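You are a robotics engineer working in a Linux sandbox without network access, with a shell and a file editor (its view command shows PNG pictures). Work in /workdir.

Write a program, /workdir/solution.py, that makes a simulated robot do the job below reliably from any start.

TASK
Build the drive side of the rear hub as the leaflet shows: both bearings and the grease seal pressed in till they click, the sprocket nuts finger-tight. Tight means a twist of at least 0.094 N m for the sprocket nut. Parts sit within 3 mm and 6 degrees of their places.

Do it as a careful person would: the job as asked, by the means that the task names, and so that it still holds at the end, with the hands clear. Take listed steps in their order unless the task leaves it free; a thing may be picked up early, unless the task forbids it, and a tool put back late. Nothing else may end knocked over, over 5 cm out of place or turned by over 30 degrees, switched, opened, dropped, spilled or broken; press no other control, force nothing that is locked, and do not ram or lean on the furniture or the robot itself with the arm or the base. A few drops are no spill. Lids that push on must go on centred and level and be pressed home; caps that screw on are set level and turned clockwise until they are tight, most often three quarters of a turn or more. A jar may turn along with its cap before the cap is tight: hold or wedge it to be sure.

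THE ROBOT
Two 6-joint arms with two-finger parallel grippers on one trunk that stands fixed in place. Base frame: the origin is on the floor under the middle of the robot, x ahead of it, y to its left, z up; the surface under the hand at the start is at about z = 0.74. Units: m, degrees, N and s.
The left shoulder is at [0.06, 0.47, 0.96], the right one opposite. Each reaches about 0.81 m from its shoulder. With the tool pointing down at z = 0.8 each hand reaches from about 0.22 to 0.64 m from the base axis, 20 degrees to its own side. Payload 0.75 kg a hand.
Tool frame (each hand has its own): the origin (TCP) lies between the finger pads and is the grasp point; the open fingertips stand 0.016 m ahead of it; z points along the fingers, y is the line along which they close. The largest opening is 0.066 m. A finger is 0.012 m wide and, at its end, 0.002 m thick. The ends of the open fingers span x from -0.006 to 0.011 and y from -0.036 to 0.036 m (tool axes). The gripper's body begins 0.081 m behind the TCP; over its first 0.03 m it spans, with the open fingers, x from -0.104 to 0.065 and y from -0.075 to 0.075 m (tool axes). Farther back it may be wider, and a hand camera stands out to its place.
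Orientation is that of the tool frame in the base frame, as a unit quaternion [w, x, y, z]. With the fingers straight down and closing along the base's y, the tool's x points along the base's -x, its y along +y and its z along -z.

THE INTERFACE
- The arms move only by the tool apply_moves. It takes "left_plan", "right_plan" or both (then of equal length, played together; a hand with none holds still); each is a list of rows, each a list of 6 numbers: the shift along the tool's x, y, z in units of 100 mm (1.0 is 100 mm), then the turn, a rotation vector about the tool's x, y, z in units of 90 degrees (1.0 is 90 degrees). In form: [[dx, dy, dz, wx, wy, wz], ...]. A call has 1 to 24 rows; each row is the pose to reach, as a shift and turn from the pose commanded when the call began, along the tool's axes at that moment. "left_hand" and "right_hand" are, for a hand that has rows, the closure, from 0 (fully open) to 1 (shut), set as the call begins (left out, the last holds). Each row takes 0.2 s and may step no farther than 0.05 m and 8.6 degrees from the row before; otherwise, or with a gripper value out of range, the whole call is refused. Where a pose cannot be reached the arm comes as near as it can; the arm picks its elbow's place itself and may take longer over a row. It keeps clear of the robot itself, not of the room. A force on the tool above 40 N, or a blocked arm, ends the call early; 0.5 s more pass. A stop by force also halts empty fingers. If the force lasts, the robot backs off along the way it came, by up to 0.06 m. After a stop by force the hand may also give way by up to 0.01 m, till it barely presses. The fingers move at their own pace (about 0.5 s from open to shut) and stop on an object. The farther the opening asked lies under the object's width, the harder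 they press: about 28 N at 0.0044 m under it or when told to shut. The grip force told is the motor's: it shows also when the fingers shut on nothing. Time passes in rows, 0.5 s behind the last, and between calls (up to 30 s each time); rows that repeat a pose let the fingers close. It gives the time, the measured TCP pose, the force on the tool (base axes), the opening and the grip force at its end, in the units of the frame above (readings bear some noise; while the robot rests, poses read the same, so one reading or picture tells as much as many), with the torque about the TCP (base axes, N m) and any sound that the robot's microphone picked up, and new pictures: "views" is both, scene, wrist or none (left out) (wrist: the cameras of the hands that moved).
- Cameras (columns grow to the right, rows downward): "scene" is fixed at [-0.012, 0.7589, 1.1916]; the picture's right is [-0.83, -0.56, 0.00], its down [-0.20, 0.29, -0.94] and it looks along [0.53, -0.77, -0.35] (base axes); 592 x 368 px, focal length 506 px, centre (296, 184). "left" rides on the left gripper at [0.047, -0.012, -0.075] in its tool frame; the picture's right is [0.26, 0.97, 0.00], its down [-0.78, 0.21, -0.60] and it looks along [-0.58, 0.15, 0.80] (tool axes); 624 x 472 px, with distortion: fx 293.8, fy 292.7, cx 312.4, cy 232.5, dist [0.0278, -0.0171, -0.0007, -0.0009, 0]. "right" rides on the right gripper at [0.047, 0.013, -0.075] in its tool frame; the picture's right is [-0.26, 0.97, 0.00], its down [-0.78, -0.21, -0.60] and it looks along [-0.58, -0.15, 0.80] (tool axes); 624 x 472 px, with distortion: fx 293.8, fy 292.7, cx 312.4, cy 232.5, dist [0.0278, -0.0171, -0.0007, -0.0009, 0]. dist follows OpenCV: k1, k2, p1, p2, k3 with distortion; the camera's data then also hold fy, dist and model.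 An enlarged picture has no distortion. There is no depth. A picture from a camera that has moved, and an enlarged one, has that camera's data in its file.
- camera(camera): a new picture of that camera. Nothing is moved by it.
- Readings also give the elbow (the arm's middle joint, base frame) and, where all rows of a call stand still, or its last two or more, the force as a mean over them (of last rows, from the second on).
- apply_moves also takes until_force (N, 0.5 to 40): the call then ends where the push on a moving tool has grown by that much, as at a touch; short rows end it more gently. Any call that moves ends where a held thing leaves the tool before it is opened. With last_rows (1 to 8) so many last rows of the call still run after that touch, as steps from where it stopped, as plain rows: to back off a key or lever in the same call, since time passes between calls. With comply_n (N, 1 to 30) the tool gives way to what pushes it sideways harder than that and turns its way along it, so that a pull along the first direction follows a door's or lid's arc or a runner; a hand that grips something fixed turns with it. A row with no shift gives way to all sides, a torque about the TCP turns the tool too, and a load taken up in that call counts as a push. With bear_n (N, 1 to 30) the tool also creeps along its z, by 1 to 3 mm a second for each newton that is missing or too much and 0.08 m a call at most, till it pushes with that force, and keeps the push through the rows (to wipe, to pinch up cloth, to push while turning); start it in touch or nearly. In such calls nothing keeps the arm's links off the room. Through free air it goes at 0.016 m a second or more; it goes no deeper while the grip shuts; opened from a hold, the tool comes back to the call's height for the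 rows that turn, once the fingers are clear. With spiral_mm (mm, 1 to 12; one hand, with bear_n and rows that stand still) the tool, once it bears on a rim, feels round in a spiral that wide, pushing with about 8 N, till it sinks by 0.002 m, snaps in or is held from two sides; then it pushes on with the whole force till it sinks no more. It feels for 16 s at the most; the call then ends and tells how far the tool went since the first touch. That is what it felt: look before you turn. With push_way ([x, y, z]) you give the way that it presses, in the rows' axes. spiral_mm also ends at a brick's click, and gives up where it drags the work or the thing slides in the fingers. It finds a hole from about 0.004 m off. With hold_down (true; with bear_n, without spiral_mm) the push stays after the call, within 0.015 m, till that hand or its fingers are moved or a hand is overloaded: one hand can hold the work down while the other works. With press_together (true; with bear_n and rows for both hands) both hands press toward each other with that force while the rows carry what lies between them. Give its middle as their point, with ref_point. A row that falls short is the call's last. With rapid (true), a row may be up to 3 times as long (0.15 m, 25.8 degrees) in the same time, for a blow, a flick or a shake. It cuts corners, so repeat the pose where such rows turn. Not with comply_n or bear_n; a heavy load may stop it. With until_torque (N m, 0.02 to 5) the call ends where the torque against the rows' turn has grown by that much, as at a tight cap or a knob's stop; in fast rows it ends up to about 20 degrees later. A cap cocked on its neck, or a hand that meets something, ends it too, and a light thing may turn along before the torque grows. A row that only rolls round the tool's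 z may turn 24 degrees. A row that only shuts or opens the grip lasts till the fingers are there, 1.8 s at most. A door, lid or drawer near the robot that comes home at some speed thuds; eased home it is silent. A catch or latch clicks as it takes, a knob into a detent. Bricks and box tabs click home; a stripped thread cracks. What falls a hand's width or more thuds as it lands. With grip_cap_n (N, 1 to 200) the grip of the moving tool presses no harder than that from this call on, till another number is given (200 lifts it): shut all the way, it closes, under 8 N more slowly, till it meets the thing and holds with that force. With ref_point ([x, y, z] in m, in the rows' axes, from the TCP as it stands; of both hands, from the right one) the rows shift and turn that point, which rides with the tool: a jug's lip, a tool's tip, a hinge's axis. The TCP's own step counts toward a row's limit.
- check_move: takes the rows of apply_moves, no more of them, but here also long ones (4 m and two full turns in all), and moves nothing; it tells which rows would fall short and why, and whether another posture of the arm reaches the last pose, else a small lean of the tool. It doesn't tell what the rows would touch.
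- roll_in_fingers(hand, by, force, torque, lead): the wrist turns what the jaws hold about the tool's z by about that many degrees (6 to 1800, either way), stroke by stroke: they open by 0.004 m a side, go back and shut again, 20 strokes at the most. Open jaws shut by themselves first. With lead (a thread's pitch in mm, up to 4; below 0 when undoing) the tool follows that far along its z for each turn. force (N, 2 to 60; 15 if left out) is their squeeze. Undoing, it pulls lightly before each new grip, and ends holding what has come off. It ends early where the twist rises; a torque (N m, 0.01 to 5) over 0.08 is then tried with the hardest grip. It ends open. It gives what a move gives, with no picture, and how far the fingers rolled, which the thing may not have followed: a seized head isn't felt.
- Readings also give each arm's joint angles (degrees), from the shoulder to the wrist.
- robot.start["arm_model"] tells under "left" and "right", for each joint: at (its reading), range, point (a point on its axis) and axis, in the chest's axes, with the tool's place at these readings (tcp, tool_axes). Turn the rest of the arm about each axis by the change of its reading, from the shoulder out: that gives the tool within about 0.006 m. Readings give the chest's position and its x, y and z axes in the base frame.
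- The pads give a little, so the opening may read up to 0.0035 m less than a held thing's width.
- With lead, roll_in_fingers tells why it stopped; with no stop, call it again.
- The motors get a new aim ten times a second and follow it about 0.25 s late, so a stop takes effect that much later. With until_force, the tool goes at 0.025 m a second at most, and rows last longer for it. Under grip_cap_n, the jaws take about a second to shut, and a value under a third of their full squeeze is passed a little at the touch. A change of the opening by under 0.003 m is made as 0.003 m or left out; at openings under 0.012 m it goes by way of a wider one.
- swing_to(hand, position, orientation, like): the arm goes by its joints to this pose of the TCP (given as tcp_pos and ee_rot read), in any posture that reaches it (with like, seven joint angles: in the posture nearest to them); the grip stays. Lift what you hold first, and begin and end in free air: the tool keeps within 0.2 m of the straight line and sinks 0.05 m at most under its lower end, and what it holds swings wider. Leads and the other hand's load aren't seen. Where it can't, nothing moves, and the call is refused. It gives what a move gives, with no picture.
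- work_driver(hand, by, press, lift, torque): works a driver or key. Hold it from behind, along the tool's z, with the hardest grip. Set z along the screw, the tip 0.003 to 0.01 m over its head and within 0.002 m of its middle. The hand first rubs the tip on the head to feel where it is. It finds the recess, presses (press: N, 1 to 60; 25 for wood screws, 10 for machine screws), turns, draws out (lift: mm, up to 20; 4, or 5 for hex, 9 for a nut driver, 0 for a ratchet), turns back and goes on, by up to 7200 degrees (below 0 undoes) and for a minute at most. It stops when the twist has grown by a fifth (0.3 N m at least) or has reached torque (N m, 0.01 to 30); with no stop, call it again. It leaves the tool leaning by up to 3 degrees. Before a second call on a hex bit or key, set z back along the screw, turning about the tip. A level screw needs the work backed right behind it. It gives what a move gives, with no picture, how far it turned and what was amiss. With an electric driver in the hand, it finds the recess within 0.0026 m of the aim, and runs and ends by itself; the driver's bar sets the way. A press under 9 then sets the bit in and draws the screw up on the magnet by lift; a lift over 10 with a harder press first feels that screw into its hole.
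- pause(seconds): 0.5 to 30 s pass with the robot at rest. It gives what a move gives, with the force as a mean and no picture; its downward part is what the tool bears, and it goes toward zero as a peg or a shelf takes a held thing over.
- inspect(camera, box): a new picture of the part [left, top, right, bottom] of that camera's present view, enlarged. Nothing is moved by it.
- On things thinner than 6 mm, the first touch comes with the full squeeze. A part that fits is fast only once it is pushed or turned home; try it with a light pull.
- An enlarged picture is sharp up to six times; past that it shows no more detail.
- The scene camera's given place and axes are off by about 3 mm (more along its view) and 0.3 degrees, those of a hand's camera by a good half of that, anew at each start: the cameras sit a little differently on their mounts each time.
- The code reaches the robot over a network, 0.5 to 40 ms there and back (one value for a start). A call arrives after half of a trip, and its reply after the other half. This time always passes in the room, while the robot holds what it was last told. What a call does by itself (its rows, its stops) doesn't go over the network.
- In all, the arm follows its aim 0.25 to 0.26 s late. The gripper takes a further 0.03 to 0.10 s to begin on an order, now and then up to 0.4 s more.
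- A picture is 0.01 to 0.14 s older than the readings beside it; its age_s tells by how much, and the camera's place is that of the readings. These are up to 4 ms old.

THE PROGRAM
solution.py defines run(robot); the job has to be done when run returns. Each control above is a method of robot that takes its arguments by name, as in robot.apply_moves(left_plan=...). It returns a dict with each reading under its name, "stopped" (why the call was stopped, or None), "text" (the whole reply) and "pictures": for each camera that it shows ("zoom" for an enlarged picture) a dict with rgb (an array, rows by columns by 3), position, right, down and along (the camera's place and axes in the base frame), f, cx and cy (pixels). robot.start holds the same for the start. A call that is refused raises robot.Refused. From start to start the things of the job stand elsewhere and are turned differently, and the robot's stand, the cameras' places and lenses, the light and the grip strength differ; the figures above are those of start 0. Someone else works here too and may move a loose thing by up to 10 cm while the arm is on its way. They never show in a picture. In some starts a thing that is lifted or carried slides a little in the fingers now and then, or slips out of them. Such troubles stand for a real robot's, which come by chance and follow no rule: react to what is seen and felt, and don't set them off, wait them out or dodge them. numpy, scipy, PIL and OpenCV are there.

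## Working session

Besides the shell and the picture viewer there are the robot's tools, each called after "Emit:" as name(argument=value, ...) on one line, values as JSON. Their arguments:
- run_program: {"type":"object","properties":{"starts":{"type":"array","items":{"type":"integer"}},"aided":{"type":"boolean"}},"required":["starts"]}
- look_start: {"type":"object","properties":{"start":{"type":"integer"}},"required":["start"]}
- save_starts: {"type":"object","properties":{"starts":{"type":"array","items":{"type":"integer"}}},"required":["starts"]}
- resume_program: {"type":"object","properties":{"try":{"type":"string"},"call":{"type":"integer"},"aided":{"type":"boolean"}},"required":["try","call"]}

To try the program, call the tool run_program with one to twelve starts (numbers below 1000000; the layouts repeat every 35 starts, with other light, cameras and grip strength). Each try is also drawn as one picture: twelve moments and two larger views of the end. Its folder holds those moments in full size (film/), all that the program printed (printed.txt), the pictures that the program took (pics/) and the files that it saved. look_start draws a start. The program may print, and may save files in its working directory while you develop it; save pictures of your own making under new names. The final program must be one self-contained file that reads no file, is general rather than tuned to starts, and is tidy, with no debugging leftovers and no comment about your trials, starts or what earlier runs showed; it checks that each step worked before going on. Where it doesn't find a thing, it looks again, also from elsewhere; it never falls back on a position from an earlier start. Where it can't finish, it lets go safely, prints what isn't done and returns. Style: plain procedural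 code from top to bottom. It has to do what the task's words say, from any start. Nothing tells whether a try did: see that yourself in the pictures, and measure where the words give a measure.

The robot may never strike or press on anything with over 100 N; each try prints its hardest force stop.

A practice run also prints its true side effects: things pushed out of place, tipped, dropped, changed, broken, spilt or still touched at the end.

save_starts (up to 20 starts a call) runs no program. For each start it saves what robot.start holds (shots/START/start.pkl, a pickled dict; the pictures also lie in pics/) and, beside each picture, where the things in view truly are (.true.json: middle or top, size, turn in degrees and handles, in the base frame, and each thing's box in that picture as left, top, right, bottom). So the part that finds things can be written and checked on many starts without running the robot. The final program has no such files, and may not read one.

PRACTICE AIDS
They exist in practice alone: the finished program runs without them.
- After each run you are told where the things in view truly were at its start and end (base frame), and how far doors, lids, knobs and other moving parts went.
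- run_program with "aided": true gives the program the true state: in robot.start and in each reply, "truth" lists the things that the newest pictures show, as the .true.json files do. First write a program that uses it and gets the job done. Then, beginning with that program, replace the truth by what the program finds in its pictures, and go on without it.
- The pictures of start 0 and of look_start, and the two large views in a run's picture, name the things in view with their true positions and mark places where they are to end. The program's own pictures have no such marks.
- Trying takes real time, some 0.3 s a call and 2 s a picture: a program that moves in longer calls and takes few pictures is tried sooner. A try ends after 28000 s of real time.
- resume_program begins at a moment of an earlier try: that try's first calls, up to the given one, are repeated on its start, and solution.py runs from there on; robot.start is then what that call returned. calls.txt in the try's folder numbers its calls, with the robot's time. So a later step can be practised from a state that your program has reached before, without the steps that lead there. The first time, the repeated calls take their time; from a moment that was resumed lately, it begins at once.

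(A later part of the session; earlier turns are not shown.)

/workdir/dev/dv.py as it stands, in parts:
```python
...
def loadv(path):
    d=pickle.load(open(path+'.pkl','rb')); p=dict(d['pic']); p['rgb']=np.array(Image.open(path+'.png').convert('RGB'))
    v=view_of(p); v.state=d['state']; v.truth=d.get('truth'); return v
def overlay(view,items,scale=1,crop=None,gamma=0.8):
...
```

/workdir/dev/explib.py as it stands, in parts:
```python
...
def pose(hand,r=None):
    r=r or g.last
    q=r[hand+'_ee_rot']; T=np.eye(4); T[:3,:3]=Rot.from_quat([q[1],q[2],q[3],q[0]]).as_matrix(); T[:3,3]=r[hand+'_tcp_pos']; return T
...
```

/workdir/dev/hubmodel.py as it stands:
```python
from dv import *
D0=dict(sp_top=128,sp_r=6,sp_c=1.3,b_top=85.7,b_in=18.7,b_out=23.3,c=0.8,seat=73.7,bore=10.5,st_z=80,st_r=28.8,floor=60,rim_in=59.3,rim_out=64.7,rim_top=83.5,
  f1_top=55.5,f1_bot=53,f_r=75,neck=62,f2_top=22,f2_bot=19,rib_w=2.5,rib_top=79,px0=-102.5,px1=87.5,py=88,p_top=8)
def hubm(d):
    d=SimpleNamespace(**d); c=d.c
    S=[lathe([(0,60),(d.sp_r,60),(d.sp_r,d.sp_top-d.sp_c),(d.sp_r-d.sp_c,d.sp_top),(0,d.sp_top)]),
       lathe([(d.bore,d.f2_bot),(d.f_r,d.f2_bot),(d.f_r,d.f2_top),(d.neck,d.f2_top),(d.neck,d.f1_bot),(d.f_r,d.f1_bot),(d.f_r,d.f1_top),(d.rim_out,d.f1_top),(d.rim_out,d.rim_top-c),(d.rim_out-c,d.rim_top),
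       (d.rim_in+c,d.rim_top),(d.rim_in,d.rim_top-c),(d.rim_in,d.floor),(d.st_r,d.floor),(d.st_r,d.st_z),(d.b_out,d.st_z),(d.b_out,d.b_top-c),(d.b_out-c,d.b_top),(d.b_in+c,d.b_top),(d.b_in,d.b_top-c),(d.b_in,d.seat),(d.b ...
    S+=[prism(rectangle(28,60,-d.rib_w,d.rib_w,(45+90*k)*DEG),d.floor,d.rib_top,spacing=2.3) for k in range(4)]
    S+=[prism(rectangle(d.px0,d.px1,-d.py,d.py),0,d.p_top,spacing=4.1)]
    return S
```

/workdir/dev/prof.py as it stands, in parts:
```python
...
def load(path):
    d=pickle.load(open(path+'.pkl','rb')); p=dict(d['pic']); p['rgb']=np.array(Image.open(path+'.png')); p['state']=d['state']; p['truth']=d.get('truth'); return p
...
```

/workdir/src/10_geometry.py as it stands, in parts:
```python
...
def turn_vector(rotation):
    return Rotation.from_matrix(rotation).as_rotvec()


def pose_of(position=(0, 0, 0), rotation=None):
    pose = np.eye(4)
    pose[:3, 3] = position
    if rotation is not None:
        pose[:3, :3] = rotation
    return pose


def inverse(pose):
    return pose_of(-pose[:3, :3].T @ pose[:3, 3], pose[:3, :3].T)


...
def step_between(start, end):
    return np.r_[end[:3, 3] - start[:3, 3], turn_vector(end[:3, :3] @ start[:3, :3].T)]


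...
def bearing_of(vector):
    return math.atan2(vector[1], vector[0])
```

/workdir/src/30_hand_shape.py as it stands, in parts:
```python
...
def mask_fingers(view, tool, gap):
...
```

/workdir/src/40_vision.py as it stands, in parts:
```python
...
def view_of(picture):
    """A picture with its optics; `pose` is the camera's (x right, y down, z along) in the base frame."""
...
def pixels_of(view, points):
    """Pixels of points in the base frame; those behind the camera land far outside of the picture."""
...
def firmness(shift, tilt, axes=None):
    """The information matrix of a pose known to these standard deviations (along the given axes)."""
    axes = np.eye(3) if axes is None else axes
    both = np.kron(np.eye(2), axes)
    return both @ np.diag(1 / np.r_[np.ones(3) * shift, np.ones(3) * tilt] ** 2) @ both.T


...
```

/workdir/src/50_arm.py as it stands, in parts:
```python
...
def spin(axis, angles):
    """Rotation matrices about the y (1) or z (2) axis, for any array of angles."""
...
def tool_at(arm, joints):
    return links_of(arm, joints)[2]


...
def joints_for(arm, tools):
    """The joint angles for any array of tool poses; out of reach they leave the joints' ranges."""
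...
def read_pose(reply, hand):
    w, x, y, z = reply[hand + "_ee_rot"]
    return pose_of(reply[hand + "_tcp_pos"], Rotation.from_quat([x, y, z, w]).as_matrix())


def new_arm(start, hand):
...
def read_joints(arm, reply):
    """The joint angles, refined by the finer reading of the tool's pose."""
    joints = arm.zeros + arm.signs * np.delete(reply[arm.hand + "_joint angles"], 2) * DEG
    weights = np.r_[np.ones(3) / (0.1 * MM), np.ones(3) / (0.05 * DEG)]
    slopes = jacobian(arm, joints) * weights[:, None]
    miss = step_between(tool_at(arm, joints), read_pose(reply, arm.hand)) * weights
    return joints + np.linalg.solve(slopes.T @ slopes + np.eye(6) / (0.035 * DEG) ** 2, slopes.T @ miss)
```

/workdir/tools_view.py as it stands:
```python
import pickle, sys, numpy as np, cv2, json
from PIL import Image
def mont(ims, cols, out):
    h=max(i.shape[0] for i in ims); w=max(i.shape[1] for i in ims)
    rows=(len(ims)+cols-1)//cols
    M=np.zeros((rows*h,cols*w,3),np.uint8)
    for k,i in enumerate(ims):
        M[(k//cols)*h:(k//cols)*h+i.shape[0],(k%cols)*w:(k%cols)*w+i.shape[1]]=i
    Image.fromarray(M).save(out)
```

```bash
cd /workdir; cat > /tmp/t.py <<'EOF'
import sys; sys.path.insert(0,'/workdir/dev')
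from dv import *
np.set_printoptions(precision=2)
L=pickle.load(open('/workdir/runs/009_start0/log.pkl','rb'))
for i in range(14,43):
    l=L[i]; print(i,l['n'],(l['cmd'][0]-L[i-1]['cmd'][0])/DEG,(l['read'][0]-l['cmd'][0])/DEG,(l['read'][0]-L[i-1]['read'][0])/DEG,l['F'][0][:3])
print(np.polyfit([l['n'] for l in L[1:]],[l['real'] for l in L[1:]],1))
EOF
python3 /tmp/t.py
```

```text
14 13 [ 18.6   -3.05   3.89  44.29  25.4  -64.6 ] [-0.14  1.48 -0.18 -0.29 -0.27  0.29] [ 18.58  -1.97   3.63  43.71  25.1  -64.4 ] [ 9.   0.4 -3.3]
15 1 [0. 0. 0. 0. 0. 0.] [-0.12  1.44 -0.13 -0.16 -0.18  0.28] [ 0.02 -0.04  0.06  0.13  0.09 -0.01] [ 8.8  0.6 -3. ]
16 1 [-2.5  -2.43  2.53  2.21 -2.3  -2.61] [ 0.17  1.32 -0.08 -0.28  0.05  0.4 ] [-2.21 -2.55  2.58  2.1  -2.07 -2.49] [ 9.2  1.5 -1.6]
17 1 [-0.37 -0.32  0.11  0.14  5.1   4.93] [ 0.2   1.46 -0.12 -0.2  -0.38 -0.25] [-0.34 -0.19  0.07  0.22  4.68  4.28] [ 9.2  0.7 -2.2]
18 1 [ 5.67  0.18  0.01 -0.23 -5.07  0.38] [-0.01  1.15 -0.01 -0.03  0.47 -0.12] [ 5.46 -0.13  0.12 -0.06 -4.22  0.52] [ 4.8  0.6 -1. ]
19 2 [-5.04  5.14 -0.42 -4.88 -0.08 -0.49] [ 0.25  0.05  0.35  0.17 -0.15 -0.02] [-4.78  4.04 -0.06 -4.67 -0.7  -0.39] [-0.9  0.   3. ]
20 1 [-0.86 -0.84 -0.99 -0.99  0.94 -0.9 ] [ 0.35  0.97  0.88  0.15 -0.47  0.24] [-0.77  0.08 -0.46 -1.01  0.61 -0.64] [-4.8  1.1 -3.8]
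21 1 [ 0.74  0.81 -0.73  0.88  0.78 -0.78] [-0.19  0.27  0.71 -0.12 -0.34  0.36] [ 0.2   0.11 -0.9   0.61  0.91 -0.65] [-7.  -0.6  1.5]
22 1 [ 0.24  0.22 -0.28  0.27  0.26 -0.21] [-0.15  0.12  0.85 -0.22 -0.43  0.36] [ 0.28  0.07 -0.14  0.16  0.17 -0.22] [-6.4  0.1  0.9]
23 1 [ 0.25  0.27 -0.22  0.24  0.21 -0.22] [-0.09  0.25  0.69 -0.24 -0.15  0.38] [ 0.3   0.4  -0.39  0.22  0.49 -0.2 ] [-8.  -0.8  0.2]
24 1 [ 0.23  0.25 -0.25  0.29  0.24 -0.21] [-0.25  0.11  0.81 -0.02 -0.25 -0.  ] [ 0.07  0.12 -0.13  0.52  0.14 -0.59] [-8.3 -0.9 -0.9]
25 1 [ 0.09  0.07 -0.07  0.1   0.09 -0.08] [-0.23  0.08  0.82 -0.13 -0.33  0.09] [ 0.11  0.04 -0.06 -0.01  0.02  0.01] [-7.2 -1.   0.3]
26 1 [ 0.07  0.08 -0.08  0.1   0.08 -0.07] [-0.18  0.16  0.77 -0.13 -0.22  0.12] [ 0.13  0.16 -0.13  0.09  0.19 -0.04] [-7.9 -1.1  0.2]
27 1 [ 0.1   0.09 -0.07  0.07  0.08 -0.07] [-0.07  0.17  0.69 -0.16 -0.2   0.21] [ 0.21  0.09 -0.15  0.04  0.1   0.02] [-6.9 -0.2  1.2]
28 11 [ -6.21 -12.31  -3.63  28.85 -53.74  -0.28] [ 0.12  1.37  0.96 -0.54  0.47  0.29] [ -6.02 -11.11  -3.36  28.47 -53.08  -0.2 ] [ 2.8  0.2 -3.7]
29 1 [0. 0. 0. 0. 0. 0.] [ 0.11  1.38  0.92 -0.35  0.31  0.28] [-0.01  0.01 -0.04  0.18 -0.15 -0.01] [ 3.1  0.3 -3. ]
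30 1 [-2.57 -2.53  2.59 -2.29 -2.8  -2.35] [-0.02  1.51  0.08  0.25  0.25  0.32] [-2.7  -2.39  1.74 -1.69 -2.86 -2.3 ] [10.3 -1.4 -0.1]
31 2 [ 4.83  5.07 -5.03  4.95  5.35  0.22] [-0.05  0.03  1.14 -0.57 -0.11 -0.08] [ 4.8   3.59 -3.97  4.14  4.99 -0.18] [-7.7  0.6 -0.8]
32 2 [ 0.57  0.39  5.14 -4.91 -5.05  4.63] [-0.23  0.06  0.24  0.51  0.04 -0.4 ] [ 0.4   0.42  4.24 -3.83 -4.89  4.31] [ 1.2 -1.3  3.5]
33 2 [-5.11 -0.51 -0.11 -0.24  0.29  0.47] [ 0.2   0.66  0.41 -0.45 -0.09  0.43] [-4.69  0.09  0.06 -1.2   0.16  1.3 ] [-1.4  0.2 -1.2]
34 1 [-0.98  0.94  0.99  0.76  0.84 -0.82] [ 0.26  0.24 -0.06 -0.11 -0.1   0.34] [-0.93  0.52  0.53  1.11  0.84 -0.9 ] [1.  0.8 3. ]
35 1 [-0.84  0.89  0.82 -1.    0.82 -0.79] [ 0.23  0.24 -0.06 -0.12  0.18  0.23] [-0.87  0.89  0.81 -1.01  1.1  -0.9 ] [0.3 2.1 1.5]
36 1 [-0.28  0.25  0.23 -0.24  0.3  -0.3 ] [ 0.11  0.19  0.08  0.33 -0.13 -0.18] [-0.41  0.2   0.38  0.21 -0.01 -0.71] [0.3 1.2 3.1]
37 1 [-0.27  0.24  0.27 -0.23  0.24 -0.26] [ 0.29  0.17  0.02  0.05 -0.14  0.26] [-0.09  0.21  0.21 -0.51  0.22  0.18] [0.7 0.7 2.1]
38 1 [-0.25  0.24  0.3  -0.23  0.27 -0.21] [ 0.34  0.28  0.23 -0.14 -0.32  0.48] [-0.19  0.36  0.51 -0.42  0.09  0.  ] [-1.2  1.8  1.8]
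39 1 [-0.07  0.08  0.1  -0.09  0.1  -0.07] [ 0.27  0.24  0.19 -0.08 -0.23  0.34] [-0.15  0.03  0.07 -0.03  0.19 -0.21] [-0.9  0.5  1.4]
40 1 [-0.09  0.08  0.08 -0.09  0.08 -0.09] [ 0.36  0.19  0.12 -0.14 -0.09  0.54] [ 0.    0.04  0.01 -0.15  0.22  0.12] [-0.3  0.9  3.4]
41 1 [-0.08  0.08  0.09 -0.07  0.08 -0.08] [0.25 0.33 0.03 0.02 0.01 0.32] [-0.19  0.22 -0.    0.08  0.18 -0.3 ] [-0.9  0.2  2.4]
42 11 [ -6.12   7.78 -14.05 -57.67  43.33 -16.26] [ 0.08  0.35  0.48  0.6  -0.01  0.01] [ -6.28   7.8  -13.6  -57.08  43.31 -16.57] [-9.4  1.9 -0.3]
[0.09 0.38]
```

```bash
cd /workdir; cat > dev/xl.py <<'EOF'
"""exploration helpers on top of src (joint-space moves, snapshots)"""
from dv import *
X=SimpleNamespace()
def xinit(robot):
    X.robot=robot; X.last=robot.start; X.arms={h:new_arm(robot.start,h) for h in HANDS}
    X.cmd={h:read_joints(X.arms[h],robot.start) for h in HANDS}; X.log=[]
    pickle.dump({k:v for k,v in robot.start.items() if k!='pictures'},open('start.pkl','wb'))
    ring=[t for t in robot.start.get('truth',[]) if t['name']=='sealing ring']
    if ring: X.hub=np.array([ring[0]['centre'][0]-0.07,ring[0]['centre'][1]-0.3,0.749])
def xcall(name,**k):
    r=getattr(X.robot,name)(**k)
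    if 'left_tcp_pos' in r: X.last=r
    X.log.append((name,k,{a:b for a,b in r.items() if a not in('pictures','truth')},dict(X.cmd)))
    return r
def xgo(hold=0,extra={},**goal):
    n=1
    for h,q in goal.items():
        a,c=X.arms[h],X.cmd[h]
        T=tool_at(a,c+np.linspace(0,1,41)[:,None]*(q-c)); st=np.array([step_between(T[i],T[i+1]) for i in range(40)])
        n=max(n,math.ceil(np.linalg.norm(st[:,:3],axis=1).max()*40/0.045),math.ceil(np.linalg.norm(st[:,3:],axis=1).max()*40/(8*DEG)))
    if n+hold>24:
        xgo(**{h:(X.cmd[h]+q)/2 for h,q in goal.items()}); return xgo(hold,extra,**goal)
    k=dict(extra)
    for h,q in goal.items():
        a,c=X.arms[h],X.cmd[h]
        D=inverse(tool_at(a,c))@tool_at(a,c+np.minimum(np.arange(1,n+hold+1)/n,1)[:,None]*(q-c))
        k[h+'_plan']=[list(map(float,np.r_[d[:3,3]*10,turn_vector(d[:3,:3])/(90*DEG)])) for d in D]
        X.cmd[h]=np.array(q)
    return xcall('apply_moves',views='none',**k)
def xtool(p,az,tilt,roll=0):
    return pose_of(p,spin(2,az*DEG)@spin(1,(180-tilt)*DEG)@spin(2,roll*DEG))
def xaz(h,p): return bearing_of(np.array(p)-X.arms[h].shoulder)/DEG
def xik(h,T): return joints_for(X.arms[h],T)
def xsnap(cam,name,box=None):
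    r=X.robot.camera(camera=cam) if box is None else X.robot.inspect(camera=cam,box=[int(b) for b in box])
    p=r['pictures'][cam if box is None else 'zoom']
    Image.fromarray(p['rgb']).save(name+'.png')
    pickle.dump({'pic':{k:v for k,v in p.items() if k!='rgb'},'state':{a:b for a,b in X.last.items() if a not in('pictures','truth')},'truth':r.get('truth'),'cmd':dict(X.cmd)},open(name+'.pkl','wb'))
    return view_of(p)
def xbox(view,point,zoom):
    c=pixels_of(view,point); half=view.size/zoom/2; c=np.clip(c,half,view.size-half)
    return np.round(np.r_[c-half,c+half])
def xdone(): pickle.dump(X.log,open('log.pkl','wb'))
EOF
cat > solution.py <<'EOF'
import sys; sys.path.insert(0,'/workdir/dev')
from xl import *
def run(robot):
    xinit(robot)
    xgo(right=xik('right',xtool([0.25,-0.4,1.1],20,0)))
    p=X.hub+[0,0,0.2]
    q=xik('left',xtool(p,xaz('left',p),32)); print(q/DEG)
    s=np.array([1,1,1,1,-1,1])*DEG
    xgo(left=q-3*s); xgo(left=q-s)
    v=xsnap('left','full'); box=xbox(v,X.hub+[0,0,0.085],2.2)
    n=0
    for d in [0.1]*20+[-0.1]*30+[0]*5:
        xgo(left=X.cmd['left']+d*s); xsnap('left',f's{n:02d}',box); n+=1
    xdone()
EOF
```

```text
(no output)
```

Emit:
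run_program(starts=[0], aided=true)

```text
start 0: the program ran to its end; ended at 60 s after 114 calls; force stops 0; side effects: none; picture: runs/010_start0/film.png
truly, at the start (base frame, m): distance tube middle [0.63, 0.356, 0.772], turned -63.0 degrees; sealing ring middle [0.6, 0.3, 0.765], turned -90.0 degrees; cush rubber middle [0.46, 0.147, 0.759], turned 121.0 degrees; cush rubber middle [0.473, 0.337, 0.759], turned -98.0 degrees; cush rubber middle [0.503, 0.24, 0.759], turned 101.0 degrees; cush rubber middle [0.393, 0.245, 0.759], turned 92.0 degrees; flanged sleeve middle [0.356, 0.146, 0.756], turned -144.0 degrees; sprocket carrier middle [0.575, -0.185, 0.769], turned -90.0 degrees; axle collar middle [0.346, 0.085, 0.759], turned 138.0 degrees; rear sprocket middle [0.423, -0.27, 0.762], turned -90.0 degrees; hub bearing middle [0.643, 0.251, 0.755], turned 49.0 degrees; carrier bearing middle [0.657, -0.305, 0.753], turned -119.0 degrees; grease seal middle [0.517, -0.301, 0.753], turned 2.0 degrees; sprocket nut middle [0.404, 0.067, 0.754], turned -90.0 degrees; sprocket nut middle [0.351, -0.093, 0.754], turned -132.0 degrees; sprocket nut middle [0.561, 0.16, 0.754], turned -86.0 degrees
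truly, at the end (base frame, m): distance tube middle [0.63, 0.356, 0.772], turned -63.0 degrees; sealing ring middle [0.6, 0.3, 0.765], turned -90.0 degrees; cush rubber middle [0.46, 0.147, 0.759], turned 121.0 degrees; cush rubber middle [0.473, 0.337, 0.759], turned -98.0 degrees; cush rubber middle [0.503, 0.24, 0.759], turned 101.0 degrees; cush rubber middle [0.393, 0.245, 0.759], turned 92.0 degrees; flanged sleeve middle [0.356, 0.146, 0.756], turned -144.0 degrees; sprocket carrier middle [0.575, -0.185, 0.769], turned -90.0 degrees; axle collar middle [0.346, 0.085, 0.759], turned 138.0 degrees; rear sprocket middle [0.423, -0.27, 0.762], turned -90.0 degrees; hub bearing middle [0.643, 0.251, 0.755], turned 49.0 degrees; carrier bearing middle [0.657, -0.305, 0.753], turned -119.0 degrees; grease seal middle [0.517, -0.301, 0.753], turned 2.0 degrees; sprocket nut middle [0.404, 0.067, 0.754], turned -90.0 degrees; sprocket nut middle [0.351, -0.093, 0.754], turned -132.0 degrees; sprocket nut middle [0.561, 0.16, 0.754], turned -86.0 degrees
[-45.0183  57.8071  33.0895  -0.      57.1034   0.    ]
```

```bash
cd /workdir; cat > /tmp/t.py <<'EOF'
import sys; sys.path.insert(0,'/workdir/dev')
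from hubmodel import *
np.set_printoptions(precision=2)
D=json.load(open('/workdir/dev/hubD.json')); D.update(c=0.8,sp_c=1.2,b_out=23,f1_bot=53.5,f2_bot=19.6); S=hubm(D)
R='/workdir/runs/010_start0/'
st=pickle.load(open(R+'start.pkl','rb')); a=new_arm(st,'left')
H0=pose_of([0.53,0,0.749]); v=loadv(R+'full')
Xc=inverse(read_pose(v.state,'left'))@v.pose
mask_fingers(v,read_pose(v.state,'left'),0.066)
r=fit([v],S,H0,firmness(0.01,0.05),search=40); H=r.pose; print(r.share)
out=[]
for i in range(55):
    v=loadv(R+f's{i:02d}'); mask_fingers(v,read_pose(v.state,'left'),0.066)
    r=fit([v],S,H,firmness(0.01,0.05),search=15,reaches=(7,4,3,3))
    if i==0: H=r.pose; Image.fromarray(overlay(v,[(S,r.pose)],2)).save('/workdir/pics/m.png')
    T=H@inverse(r.pose)@v.pose@inverse(Xc)
    cmd=pickle.load(open(R+f's{i:02d}.pkl','rb'))['cmd']['left']; q=read_joints(a,v.state)
    qv=joints_for(a,T); out.append((cmd,q,qv))
    if i%1==0 and (i<26 or i>46): print(i,(q-cmd)/DEG,(qv-cmd)/DEG,(T[:3,3]-tool_at(a,q)[:3,3])*1000,(T[:3,3]-tool_at(a,cmd)[:3,3])*1000)
EOF
python3 /tmp/t.py
```

```text
0.8741007194244604
0 [ 0.02  0.19 -1.07 -0.08  0.77 -0.14] [-0.01  0.08 -0.82  0.01  0.51 -0.24] [-0.05 -0.13 -0.06] [ 0.49 -0.68  3.95]
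1 [-0.09  0.35 -1.19  0.03  1.02 -0.24] [-0.64  0.27 -0.67  2.24  0.22 -3.85] [ 0.73 -0.55 -1.23] [ 0.32 -1.49  1.22]
2 [-0.19  0.3  -1.27 -0.05  0.95 -0.33] [-0.74  0.22 -0.75  2.17  0.16 -3.96] [ 0.75 -0.46 -1.17] [-0.41 -2.72  2.55]
3 [-0.22  0.12 -0.88 -0.18  0.45 -0.26] [-0.24  0.02 -0.64 -0.06  0.25 -0.4 ] [ 0.01  0.13 -0.18] [-1.34 -2.83  3.81]
4 [-0.24  0.34 -1.04 -0.18  0.75 -0.26] [-0.77  0.24 -0.49  2.04 -0.07 -3.83] [ 0.84 -0.34 -1.14] [-0.96 -3.2   0.89]
5 [-0.13  0.25 -1.08 -0.24  0.72 -0.15] [-0.67  0.16 -0.64  2.    0.07 -3.78] [ 0.74 -0.23 -0.79] [-0.18 -2.52  2.61]
6 [-0.19  0.51 -1.26 -0.26  0.86 -0.07] [-0.7   0.26 -0.53  1.99 -0.04 -3.62] [ 0.93  0.13 -0.48] [-0.44 -2.78  0.89]
7 [-0.21  0.42 -1.26 -0.28  0.97 -0.06] [-0.71  0.24 -0.61  1.94  0.15 -3.58] [ 0.92  0.11 -0.88] [-0.81 -2.73  1.36]
8 [-0.08  0.3  -1.2  -0.39  0.72  0.13] [-0.6   0.15 -0.67  1.88 -0.03 -3.44] [ 0.97 -0.04 -0.47] [ 0.46 -2.48  3.16]
9 [-0.12  0.31 -1.1  -0.4   0.82  0.25] [-0.59  0.03 -0.34  1.86 -0.08 -3.3 ] [ 1.13  0.47 -0.37] [-0.1  -1.9   2.34]
10 [-0.11  0.23 -1.07 -0.39  0.85  0.24] [-0.59  0.02 -0.44  1.83  0.06 -3.26] [ 0.98  0.27 -0.51] [-0.21 -1.88  2.8 ]
11 [-0.17  0.11 -1.07 -0.16  0.75 -0.16] [-0.66 -0.08 -0.4   2.15 -0.1  -3.64] [ 1.09  0.3  -0.72] [ 0.1  -2.13  4.16]
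12 [-0.2   0.43 -1.28 -0.07  1.01 -0.05] [-0.68  0.11 -0.41  2.21  0.09 -3.53] [ 0.94  0.65 -0.61] [-0.31 -1.74  1.6 ]
13 [-0.12  0.32 -1.29 -0.16  0.92 -0.06] [-0.62 -0.   -0.49  2.17  0.06 -3.49] [ 0.82  0.51 -0.26] [ 0.36 -1.6   3.5 ]
14 [-0.19  0.12 -0.76 -0.19  0.45 -0.06] [-0.68 -0.16  0.03  2.16 -0.43 -3.53] [ 1.01  0.6  -0.56] [-0.21 -2.04  2.58]
15 [-0.18  0.34 -0.97 -0.17  0.94  0.03] [-0.63 -0.05 -0.06  2.15 -0.07 -3.47] [1.29 0.85 0.06] [-0.44 -1.1   1.28]
16 [-0.13  0.25 -1.08 -0.28  1.07  0.07] [-0.61 -0.11 -0.15  2.1   0.09 -3.38] [ 1.06  0.84 -0.4 ] [-0.45 -0.89  2.35]
17 [-0.11  0.17 -1.09 -0.09  0.94 -0.15] [-0.58 -0.18 -0.26  2.27  0.03 -3.52] [1.12 0.77 0.08] [ 0.51 -0.7   4.03]
18 [-0.19  0.11 -1.07  0.01  0.66 -0.27] [-0.67 -0.24 -0.26  2.44 -0.24 -3.74] [1.21 0.8  0.13] [ 0.72 -1.74  5.26]
19 [-0.23  0.31 -1.07  0.02  0.76 -0.26] [-0.67 -0.14 -0.13  2.41 -0.17 -3.69] [1.21 1.25 0.5 ] [ 0.17 -1.34  3.1 ]
20 [-0.11  0.44 -0.97  0.21  0.84 -0.17] [-0.58 -0.01 -0.03  2.68 -0.08 -3.62] [1.1  1.12 0.45] [0.98 0.43 0.7 ]
21 [-0.02  0.62 -0.98  0.23  0.93 -0.06] [-0.47  0.15  0.06  2.61 -0.03 -3.52] [1.02 1.28 0.11] [ 1.39  1.56 -1.81]
22 [ 0.09  0.72 -0.88  0.29  0.84  0.03] [-0.37  0.27  0.13  2.71 -0.11 -3.43] [1.05 1.25 0.12] [ 2.35  2.61 -3.5 ]
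23 [ 0.14  0.79 -0.8   0.31  0.63  0.03] [-0.31  0.38  0.14  2.73 -0.29 -3.47] [1.18 1.19 0.09] [ 3.22  2.82 -4.62]
24 [ 0.13  0.96 -0.79  0.41  0.62  0.02] [-0.31  0.48  0.25  2.81 -0.34 -3.45] [1.11 1.39 0.21] [ 3.25  3.18 -6.45]
25 [ 0.05  1.04 -0.75  0.5   0.75 -0.15] [-0.38  0.58  0.3   2.84 -0.25 -3.57] [ 1.18  1.37 -0.13] [ 2.45  3.04 -8.18]
47 [ 0.22  2.1  -0.67  0.21  0.46  0.25] [-0.24  1.92  0.12  2.27 -0.54 -3.25] [ 1.06  0.1  -1.73] [  3.97   1.66 -22.22]
48 [ 0.2   2.09 -0.6   0.24  0.34  0.15] [-0.27  1.9   0.22  2.35 -0.7  -3.37] [ 1.16  0.12 -1.81] [  4.07   1.4  -22.4 ]
49 [ 0.12  2.18 -0.57  0.34  0.65  0.04] [-0.35  1.88  0.5   2.45 -0.56 -3.48] [ 0.92  0.16 -1.85] [  2.76   1.75 -24.39]
50 [ 0.1   2.17 -0.67  0.34  0.67  0.04] [-0.37  1.84  0.46  2.46 -0.55 -3.49] [ 0.99  0.39 -1.96] [  2.73   1.61 -23.74]
51 [ 0.11  2.11 -0.66  0.31  0.66  0.03] [-0.36  1.84  0.36  2.43 -0.5  -3.48] [ 1.02  0.23 -2.04] [  2.8    1.48 -23.1 ]
52 [ 0.11  2.08 -0.68  0.31  0.67  0.03] [-0.37  1.81  0.34  2.44 -0.51 -3.49] [ 0.92  0.08 -1.92] [  2.78   1.35 -22.51]
53 [ 0.11  2.09 -0.79  0.32  0.74  0.03] [-0.39  1.82  0.22  2.46 -0.43 -3.5 ] [ 0.89  0.02 -1.93] [  2.77   1.19 -21.99]
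54 [ 0.07  2.04 -0.76  0.39  0.75  0.01] [-0.39  1.77  0.24  2.44 -0.47 -3.5 ] [ 1.12  0.01 -1.84] [  2.8    1.12 -21.48]
```

View /workdir/pics/m.png

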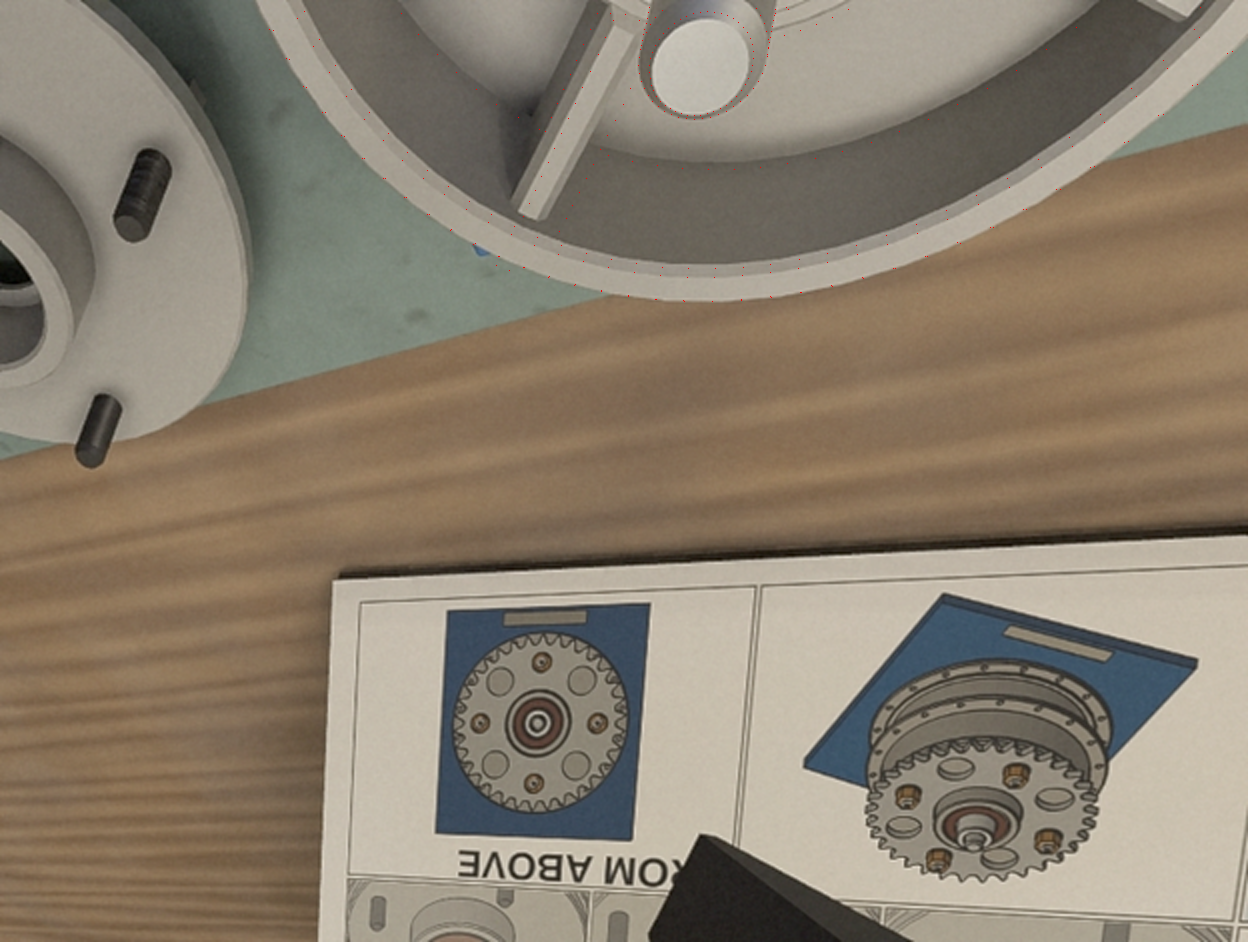

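```bash
cd /workdir
cat >> dev/xl.py <<'EOF'
def xswing(h,q):
    T=tool_at(X.arms[h],q); x,y,z,w=Rotation.from_matrix(T[:3,:3]).as_quat(); X.cmd[h]=np.array(q)
    return xcall('swing_to',hand=h,position=[float(v) for v in T[:3,3]],orientation=[float(v) for v in (w,x,y,z)])
def xrows(extra={},**paths):
    k=dict(extra)
    for h,qs in paths.items():
        a=X.arms[h]; D=inverse(tool_at(a,X.cmd[h]))@tool_at(a,np.array(qs))
        k[h+'_plan']=[list(map(float,np.r_[d[:3,3]*10,turn_vector(d[:3,:3])/(90*DEG)])) for d in D]; X.cmd[h]=np.array(qs[-1])
    return xcall('apply_moves',views='none',**k)
def xread(h): return read_joints(X.arms[h],X.last)
EOF
cat > solution.py <<'EOF'
import sys; sys.path.insert(0,'/workdir/dev')
from xl import *
def run(robot):
    xinit(robot); rng=np.random.default_rng(2)
    base={'left':np.array([-15,55,33,10,57,0])*DEG,'right':np.array([10,66,16,-20,45,20])*DEG}
    for h in HANDS: xswing(h,base[h])
    out=[]
    def rec(tag,arg): out.append((tag,arg,np.array([X.cmd[h] for h in HANDS]),np.array([xread(h) for h in HANDS])))
    rec('swing',0)
    m=np.array([1,0,0,1,1,1.])
    for name,mask,B,n in (('w1',m,1.2,1),('w3',m,1.2,3),('all1',np.ones(6),2.2,1),('all4',np.ones(6),2.2,4),('all8',np.ones(6),2.2,8)):
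        for sg in (1,-1):
            for i in range(8):
                d=rng.uniform(-.25,.25,6)*mask*DEG
                xrows(**{h:[base[h]+d-sg*B*DEG*mask*f for f in [1,1]+list(np.linspace(1,0,n+1)[1:])] for h in HANDS}); rec(name,sg)
    centre={h:np.mean([o[3][k]-o[2][k] for o in out if o[0]=='all4'],0) for k,h in enumerate(HANDS)}
    for i in range(70):
        xrows(**{h:[xread(h)-centre[h]] for h in HANDS}); rec('centre',0)
        d=rng.uniform(0.15,0.7,6)*rng.choice([-1,1],6)*m*DEG
        xrows(**{h:[X.cmd[h]+d] for h in HANDS}); rec('step',d)
    for i in range(8):
        xrows(**{h:[xread(h)-centre[h]] for h in HANDS}); rec('centre2',0)
        d=np.array([0,1.5*(-1)**(i+1),0,0,0,0])*DEG
        xrows(**{h:[X.cmd[h]+d*f for f in (.4,.6,.8,1)] for h in HANDS}); rec('sh',d)
    pickle.dump(out,open('out.pkl','wb'))
EOF
```

```text
(no output)
```

Emit:
run_program(starts=[0,7])

```text
start 0: the program crashed; ended at 47 s after 35 calls; force stops 0; side effects: none; picture: runs/011_start0/film.png
truly, at the start (base frame, m): distance tube middle [0.63, 0.356, 0.772], turned -63.0 degrees; sealing ring middle [0.6, 0.3, 0.765], turned -90.0 degrees; cush rubber middle [0.46, 0.147, 0.759], turned 121.0 degrees; cush rubber middle [0.473, 0.337, 0.759], turned -98.0 degrees; cush rubber middle [0.503, 0.24, 0.759], turned 101.0 degrees; cush rubber middle [0.393, 0.245, 0.759], turned 92.0 degrees; flanged sleeve middle [0.356, 0.146, 0.756], turned -144.0 degrees; sprocket carrier middle [0.575, -0.185, 0.769], turned -90.0 degrees; axle collar middle [0.346, 0.085, 0.759], turned 138.0 degrees; rear sprocket middle [0.423, -0.27, 0.762], turned -90.0 degrees; hub bearing middle [0.643, 0.251, 0.755], turned 49.0 degrees; carrier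 bearing middle [0.657, -0.305, 0.753], turned -119.0 degrees; grease seal middle [0.517, -0.301, 0.753], turned 2.0 degrees; sprocket nut middle [0.404, 0.067, 0.754], turned -90.0 degrees; sprocket nut middle [0.351, -0.093, 0.754], turned -132.0 degrees; sprocket nut middle [0.561, 0.16, 0.754], turned -86.0 degrees
truly, at the end (base frame, m): distance tube middle [0.63, 0.356, 0.772], turned -63.0 degrees; sealing ring middle [0.6, 0.3, 0.765], turned -90.0 degrees; cush rubber middle [0.46, 0.147, 0.759], turned 121.0 degrees; cush rubber middle [0.473, 0.337, 0.759], turned -98.0 degrees; cush rubber middle [0.503, 0.24, 0.759], turned 101.0 degrees; cush rubber middle [0.393, 0.245, 0.759], turned 92.0 degrees; flanged sleeve middle [0.356, 0.146, 0.756], turned -144.0 degrees; sprocket carrier middle [0.575, -0.185, 0.769], turned -90.0 degrees; axle collar middle [0.346, 0.085, 0.759], turned 138.0 degrees; rear sprocket middle [0.423, -0.27, 0.762], turned -90.0 degrees; hub bearing middle [0.643, 0.251, 0.755], turned 49.0 degrees; carrier bearing middle [0.657, -0.305, 0.753], turned -119.0 degrees; sprocket nut middle [0.404, 0.067, 0.754], turned -90.0 degrees; sprocket nut middle [0.561, 0.16, 0.754], turned -86.0 degrees; sprocket nut middle [0.577, 0.124, 0.754], turned 99.0 degrees; bearing driver middle [0.39, 0.3, 0.78], turned -90.0 degrees
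Traceback (most recent call last):
  File "solution.py", line 15, in run
    xrows(**{h:[base[h]+d-sg*B*DEG*mask*f for f in [1,1]+list(np.linspace(1,0,n+1)[1:])] for h in HANDS}); rec(name,sg)
    ~~~~~^^^^^^^^^^^^^^^^^^^^^^^^^^^^^^^^^^^^^^^^^^^^^^^^^^^^^^^^^^^^^^^^^^^^^^^^^^^^^^^^^^^^^^^^^^^^^^^^
  File "/workdir/dev/xl.py", line 52, in xrows
    return xcall('apply_moves',views='none',**k)
  File "/workdir/dev/xl.py", line 11, in xcall
    r=getattr(X.robot,name)(**k)
Refused: row 1 steps farther than a row can; nothing moved

start 7: the program crashed; ended at 48 s after 35 calls; force stops 0; side effects: none; picture: runs/011_start7/film.png
truly, at the start (base frame, m): distance tube middle [0.5, 0.465, 0.772], turned -2.0 degrees; sealing ring middle [0.65, 0.45, 0.765], turned -90.0 degrees; cush rubber middle [0.565, 0.293, 0.759], turned -106.0 degrees; cush rubber middle [0.379, 0.268, 0.755], turned -3.0 degrees; cush rubber middle [0.587, 0.487, 0.759], turned -5.0 degrees; cush rubber middle [0.429, 0.511, 0.759], turned 68.0 degrees; flanged sleeve middle [0.428, 0.185, 0.756], turned 43.0 degrees; sprocket carrier middle [0.625, -0.035, 0.769], turned -90.0 degrees; axle collar middle [0.452, 0.278, 0.759], turned 133.0 degrees; rear sprocket middle [0.473, -0.12, 0.762], turned -90.0 degrees; hub bearing middle [0.659, 0.32, 0.755], turned -179.0 degrees; carrier bearing middle [0.5, -0.004, 0.755], turned 46.0 degrees; grease seal middle [0.618, -0.174, 0.753], turned -74.0 degrees; sprocket nut middle [0.456, 0.053, 0.754], turned -148.0 degrees; sprocket nut middle [0.396, 0.375, 0.754], turned 81.0 degrees; sprocket nut middle [0.532, 0.417, 0.754], turned 24.0 degrees
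truly, at the end (base frame, m): distance tube middle [0.5, 0.465, 0.772], turned -2.0 degrees; sealing ring middle [0.65, 0.45, 0.765], turned -90.0 degrees; cush rubber middle [0.565, 0.293, 0.759], turned -106.0 degrees; cush rubber middle [0.379, 0.268, 0.755], turned -3.0 degrees; cush rubber middle [0.587, 0.487, 0.759], turned -5.0 degrees; cush rubber middle [0.429, 0.511, 0.759], turned 68.0 degrees; flanged sleeve middle [0.428, 0.185, 0.756], turned 43.0 degrees; sprocket carrier middle [0.625, -0.035, 0.769], turned -90.0 degrees; axle collar middle [0.452, 0.278, 0.759], turned 133.0 degrees; rear sprocket middle [0.473, -0.12, 0.762], turned -90.0 degrees; hub bearing middle [0.659, 0.32, 0.755], turned -179.0 degrees; carrier bearing middle [0.5, -0.004, 0.755], turned 46.0 degrees; grease seal middle [0.618, -0.174, 0.753], turned -74.0 degrees; sprocket nut middle [0.456, 0.053, 0.754], turned -148.0 degrees; sprocket nut middle [0.396, 0.375, 0.754], turned 81.0 degrees; sprocket nut middle [0.532, 0.417, 0.754], turned 24.0 degrees
Traceback (most recent call last):
  File "solution.py", line 15, in run
    xrows(**{h:[base[h]+d-sg*B*DEG*mask*f for f in [1,1]+list(np.linspace(1,0,n+1)[1:])] for h in HANDS}); rec(name,sg)
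    ~~~~~^^^^^^^^^^^^^^^^^^^^^^^^^^^^^^^^^^^^^^^^^^^^^^^^^^^^^^^^^^^^^^^^^^^^^^^^^^^^^^^^^^^^^^^^^^^^^^^^
  File "/workdir/dev/xl.py", line 52, in xrows
    return xcall('apply_moves',views='none',**k)
  File "/workdir/dev/xl.py", line 11, in xcall
    r=getattr(X.robot,name)(**k)
Refused: row 1 steps farther than a row can; nothing moved
```

```bash
cd /workdir; sed -i "s/for f in \[1,1\]+list/for f in [.3,1,1]+list/" solution.py
```

```text
(no output)
```

Emit:
run_program(starts=[0])

```text
start 0: the program crashed; ended at 54 s after 35 calls; force stops 0; side effects: none; picture: runs/012_start0/film.png
truly, at the start (base frame, m): distance tube middle [0.63, 0.356, 0.772], turned -63.0 degrees; sealing ring middle [0.6, 0.3, 0.765], turned -90.0 degrees; cush rubber middle [0.46, 0.147, 0.759], turned 121.0 degrees; cush rubber middle [0.473, 0.337, 0.759], turned -98.0 degrees; cush rubber middle [0.503, 0.24, 0.759], turned 101.0 degrees; cush rubber middle [0.393, 0.245, 0.759], turned 92.0 degrees; flanged sleeve middle [0.356, 0.146, 0.756], turned -144.0 degrees; sprocket carrier middle [0.575, -0.185, 0.769], turned -90.0 degrees; axle collar middle [0.346, 0.085, 0.759], turned 138.0 degrees; rear sprocket middle [0.423, -0.27, 0.762], turned -90.0 degrees; hub bearing middle [0.643, 0.251, 0.755], turned 49.0 degrees; carrier bearing middle [0.657, -0.305, 0.753], turned -119.0 degrees; grease seal middle [0.517, -0.301, 0.753], turned 2.0 degrees; sprocket nut middle [0.404, 0.067, 0.754], turned -90.0 degrees; sprocket nut middle [0.351, -0.093, 0.754], turned -132.0 degrees; sprocket nut middle [0.561, 0.16, 0.754], turned -86.0 degrees
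truly, at the end (base frame, m): distance tube middle [0.63, 0.356, 0.772], turned -63.0 degrees; sealing ring middle [0.6, 0.3, 0.765], turned -90.0 degrees; cush rubber middle [0.46, 0.147, 0.759], turned 121.0 degrees; cush rubber middle [0.473, 0.337, 0.759], turned -98.0 degrees; cush rubber middle [0.503, 0.24, 0.759], turned 101.0 degrees; cush rubber middle [0.393, 0.245, 0.759], turned 92.0 degrees; flanged sleeve middle [0.356, 0.146, 0.756], turned -144.0 degrees; sprocket carrier middle [0.575, -0.185, 0.769], turned -90.0 degrees; axle collar middle [0.346, 0.085, 0.759], turned 138.0 degrees; rear sprocket middle [0.423, -0.27, 0.762], turned -90.0 degrees; hub bearing middle [0.643, 0.251, 0.755], turned 49.0 degrees; carrier bearing middle [0.657, -0.305, 0.753], turned -119.0 degrees; sprocket nut middle [0.404, 0.067, 0.754], turned -90.0 degrees; sprocket nut middle [0.561, 0.16, 0.754], turned -86.0 degrees; sprocket nut middle [0.577, 0.124, 0.754], turned 99.0 degrees; bearing driver middle [0.39, 0.3, 0.78], turned -90.0 degrees
Traceback (most recent call last):
  File "solution.py", line 15, in run
    xrows(**{h:[base[h]+d-sg*B*DEG*mask*f for f in [.3,1,1]+list(np.linspace(1,0,n+1)[1:])] for h in HANDS}); rec(name,sg)
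    ~~~~~^^^^^^^^^^^^^^^^^^^^^^^^^^^^^^^^^^^^^^^^^^^^^^^^^^^^^^^^^^^^^^^^^^^^^^^^^^^^^^^^^^^^^^^^^^^^^^^^^^^
  File "/workdir/dev/xl.py", line 52, in xrows
    return xcall('apply_moves',views='none',**k)
  File "/workdir/dev/xl.py", line 11, in xcall
    r=getattr(X.robot,name)(**k)
Refused: row 4 steps farther than a row can; nothing moved
```

```bash
cd /workdir; cat > /tmp/t.py <<'EOF'
import sys; sys.path.insert(0,'/workdir/dev')
from dv import *
np.set_printoptions(precision=2)
O=pickle.load(open('/workdir/runs/012_start0/out.pkl','rb'))
for k in (0,1):
    print('swing',(O[0][3]-O[0][2])[k]/DEG)
    for name in ('w1','w3','all1','all4','all8'):
        for sg in (1,-1):
            E=np.array([(o[3]-o[2])[k] for o in O if o[0]==name and o[1]==sg])/DEG
            print(name,sg,E.mean(0),E.std(0))
    C=np.array([O[i][3][k]-O[i-1][3][k] for i in range(len(O)) if O[i][0]=='centre'])/DEG; print('centre moves',C.std(0))
    for i in range(len(O)):
        if O[i][0]=='sh': print('sh',(O[i][3][k]-O[i-1][3][k])/DEG)
im=np.full((400,1600,3),255,np.uint8)
for c,j in enumerate((0,3,4,5)):
    for g in np.arange(-.7,.71,.1):
        cv2.line(im,(int(c*400+200+g*270),0),(int(c*400+200+g*270),400),(220,220,220)); cv2.line(im,(c*400,int(200-g*270)),(c*400+390,int(200-g*270)),(220,220,220))
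    for i in range(len(O)):
        if O[i][0]=='step':
            for k in (0,1):
                cv2.circle(im,(int(c*400+200+O[i][1][j]/DEG*270),int(200-(O[i][3][k]-O[i-1][3][k])[j]/DEG*270)),2,(255*k,0,255-255*k),-1)
Image.fromarray(im).save('/workdir/pics/m.png')
EOF
python3 /tmp/t.py
```

```text
Traceback (most recent call last):
  File "/tmp/t.py", line 4, in <module>
    O=pickle.load(open('/workdir/runs/012_start0/out.pkl','rb'))
                  ~~~~^^^^^^^^^^^^^^^^^^^^^^^^^^^^^^^^^^^^^^^^^
FileNotFoundError: [Errno 2] No such file or directory: '/workdir/runs/012_start0/out.pkl'
```

View /workdir/pics/m.png

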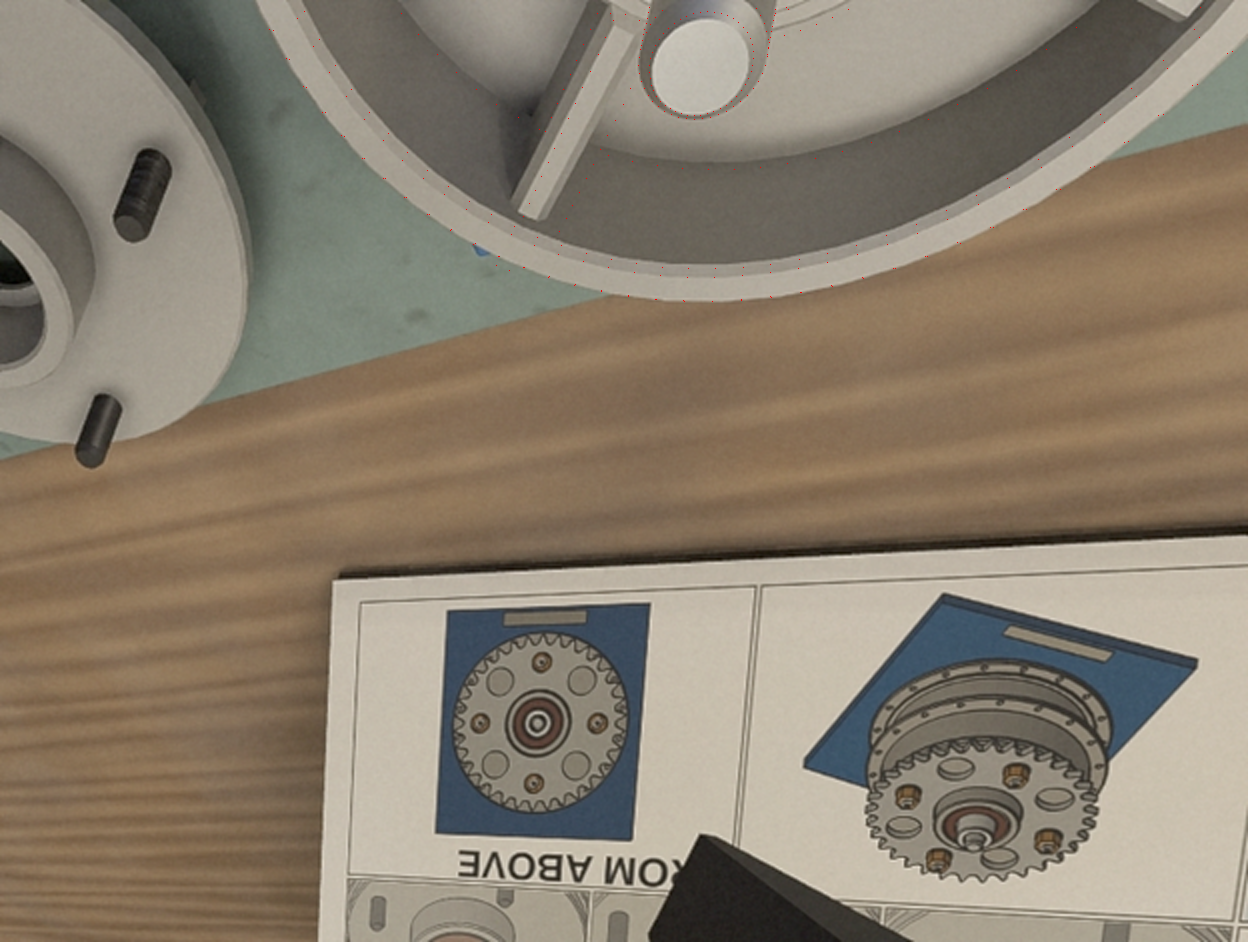

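```bash
cd /workdir; sed -i "s/('all1',np.ones(6),2.2,1)/('all1',np.ones(6),2.2,2)/" solution.py; sed -i "s/runs\/012_start0/runs\/013_start0/" /tmp/t.py
```

```text
(no output)
```

Emit:
run_program(starts=[0])

```text
start 0: the program ran to its end; ended at 275 s after 238 calls; force stops 0; side effects: none; picture: runs/013_start0/film.png
truly, at the start (base frame, m): distance tube middle [0.63, 0.356, 0.772], turned -63.0 degrees; sealing ring middle [0.6, 0.3, 0.765], turned -90.0 degrees; cush rubber middle [0.46, 0.147, 0.759], turned 121.0 degrees; cush rubber middle [0.473, 0.337, 0.759], turned -98.0 degrees; cush rubber middle [0.503, 0.24, 0.759], turned 101.0 degrees; cush rubber middle [0.393, 0.245, 0.759], turned 92.0 degrees; flanged sleeve middle [0.356, 0.146, 0.756], turned -144.0 degrees; sprocket carrier middle [0.575, -0.185, 0.769], turned -90.0 degrees; axle collar middle [0.346, 0.085, 0.759], turned 138.0 degrees; rear sprocket middle [0.423, -0.27, 0.762], turned -90.0 degrees; hub bearing middle [0.643, 0.251, 0.755], turned 49.0 degrees; carrier bearing middle [0.657, -0.305, 0.753], turned -119.0 degrees; grease seal middle [0.517, -0.301, 0.753], turned 2.0 degrees; sprocket nut middle [0.404, 0.067, 0.754], turned -90.0 degrees; sprocket nut middle [0.351, -0.093, 0.754], turned -132.0 degrees; sprocket nut middle [0.561, 0.16, 0.754], turned -86.0 degrees
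truly, at the end (base frame, m): distance tube middle [0.63, 0.356, 0.772], turned -63.0 degrees; sealing ring middle [0.6, 0.3, 0.765], turned -90.0 degrees; cush rubber middle [0.46, 0.147, 0.759], turned 121.0 degrees; cush rubber middle [0.473, 0.337, 0.759], turned -98.0 degrees; cush rubber middle [0.503, 0.24, 0.759], turned 101.0 degrees; cush rubber middle [0.393, 0.245, 0.759], turned 92.0 degrees; flanged sleeve middle [0.356, 0.146, 0.756], turned -144.0 degrees; sprocket carrier middle [0.575, -0.185, 0.769], turned -90.0 degrees; axle collar middle [0.346, 0.085, 0.759], turned 138.0 degrees; rear sprocket middle [0.423, -0.27, 0.762], turned -90.0 degrees; hub bearing middle [0.643, 0.251, 0.755], turned 49.0 degrees; carrier bearing middle [0.657, -0.305, 0.753], turned -119.0 degrees; sprocket nut middle [0.404, 0.067, 0.754], turned -90.0 degrees; sprocket nut middle [0.561, 0.16, 0.754], turned -86.0 degrees; sprocket nut middle [0.577, 0.124, 0.754], turned 99.0 degrees; leaflet middle [0.853, 0.016, 0.873], turned -99.0 degrees
```

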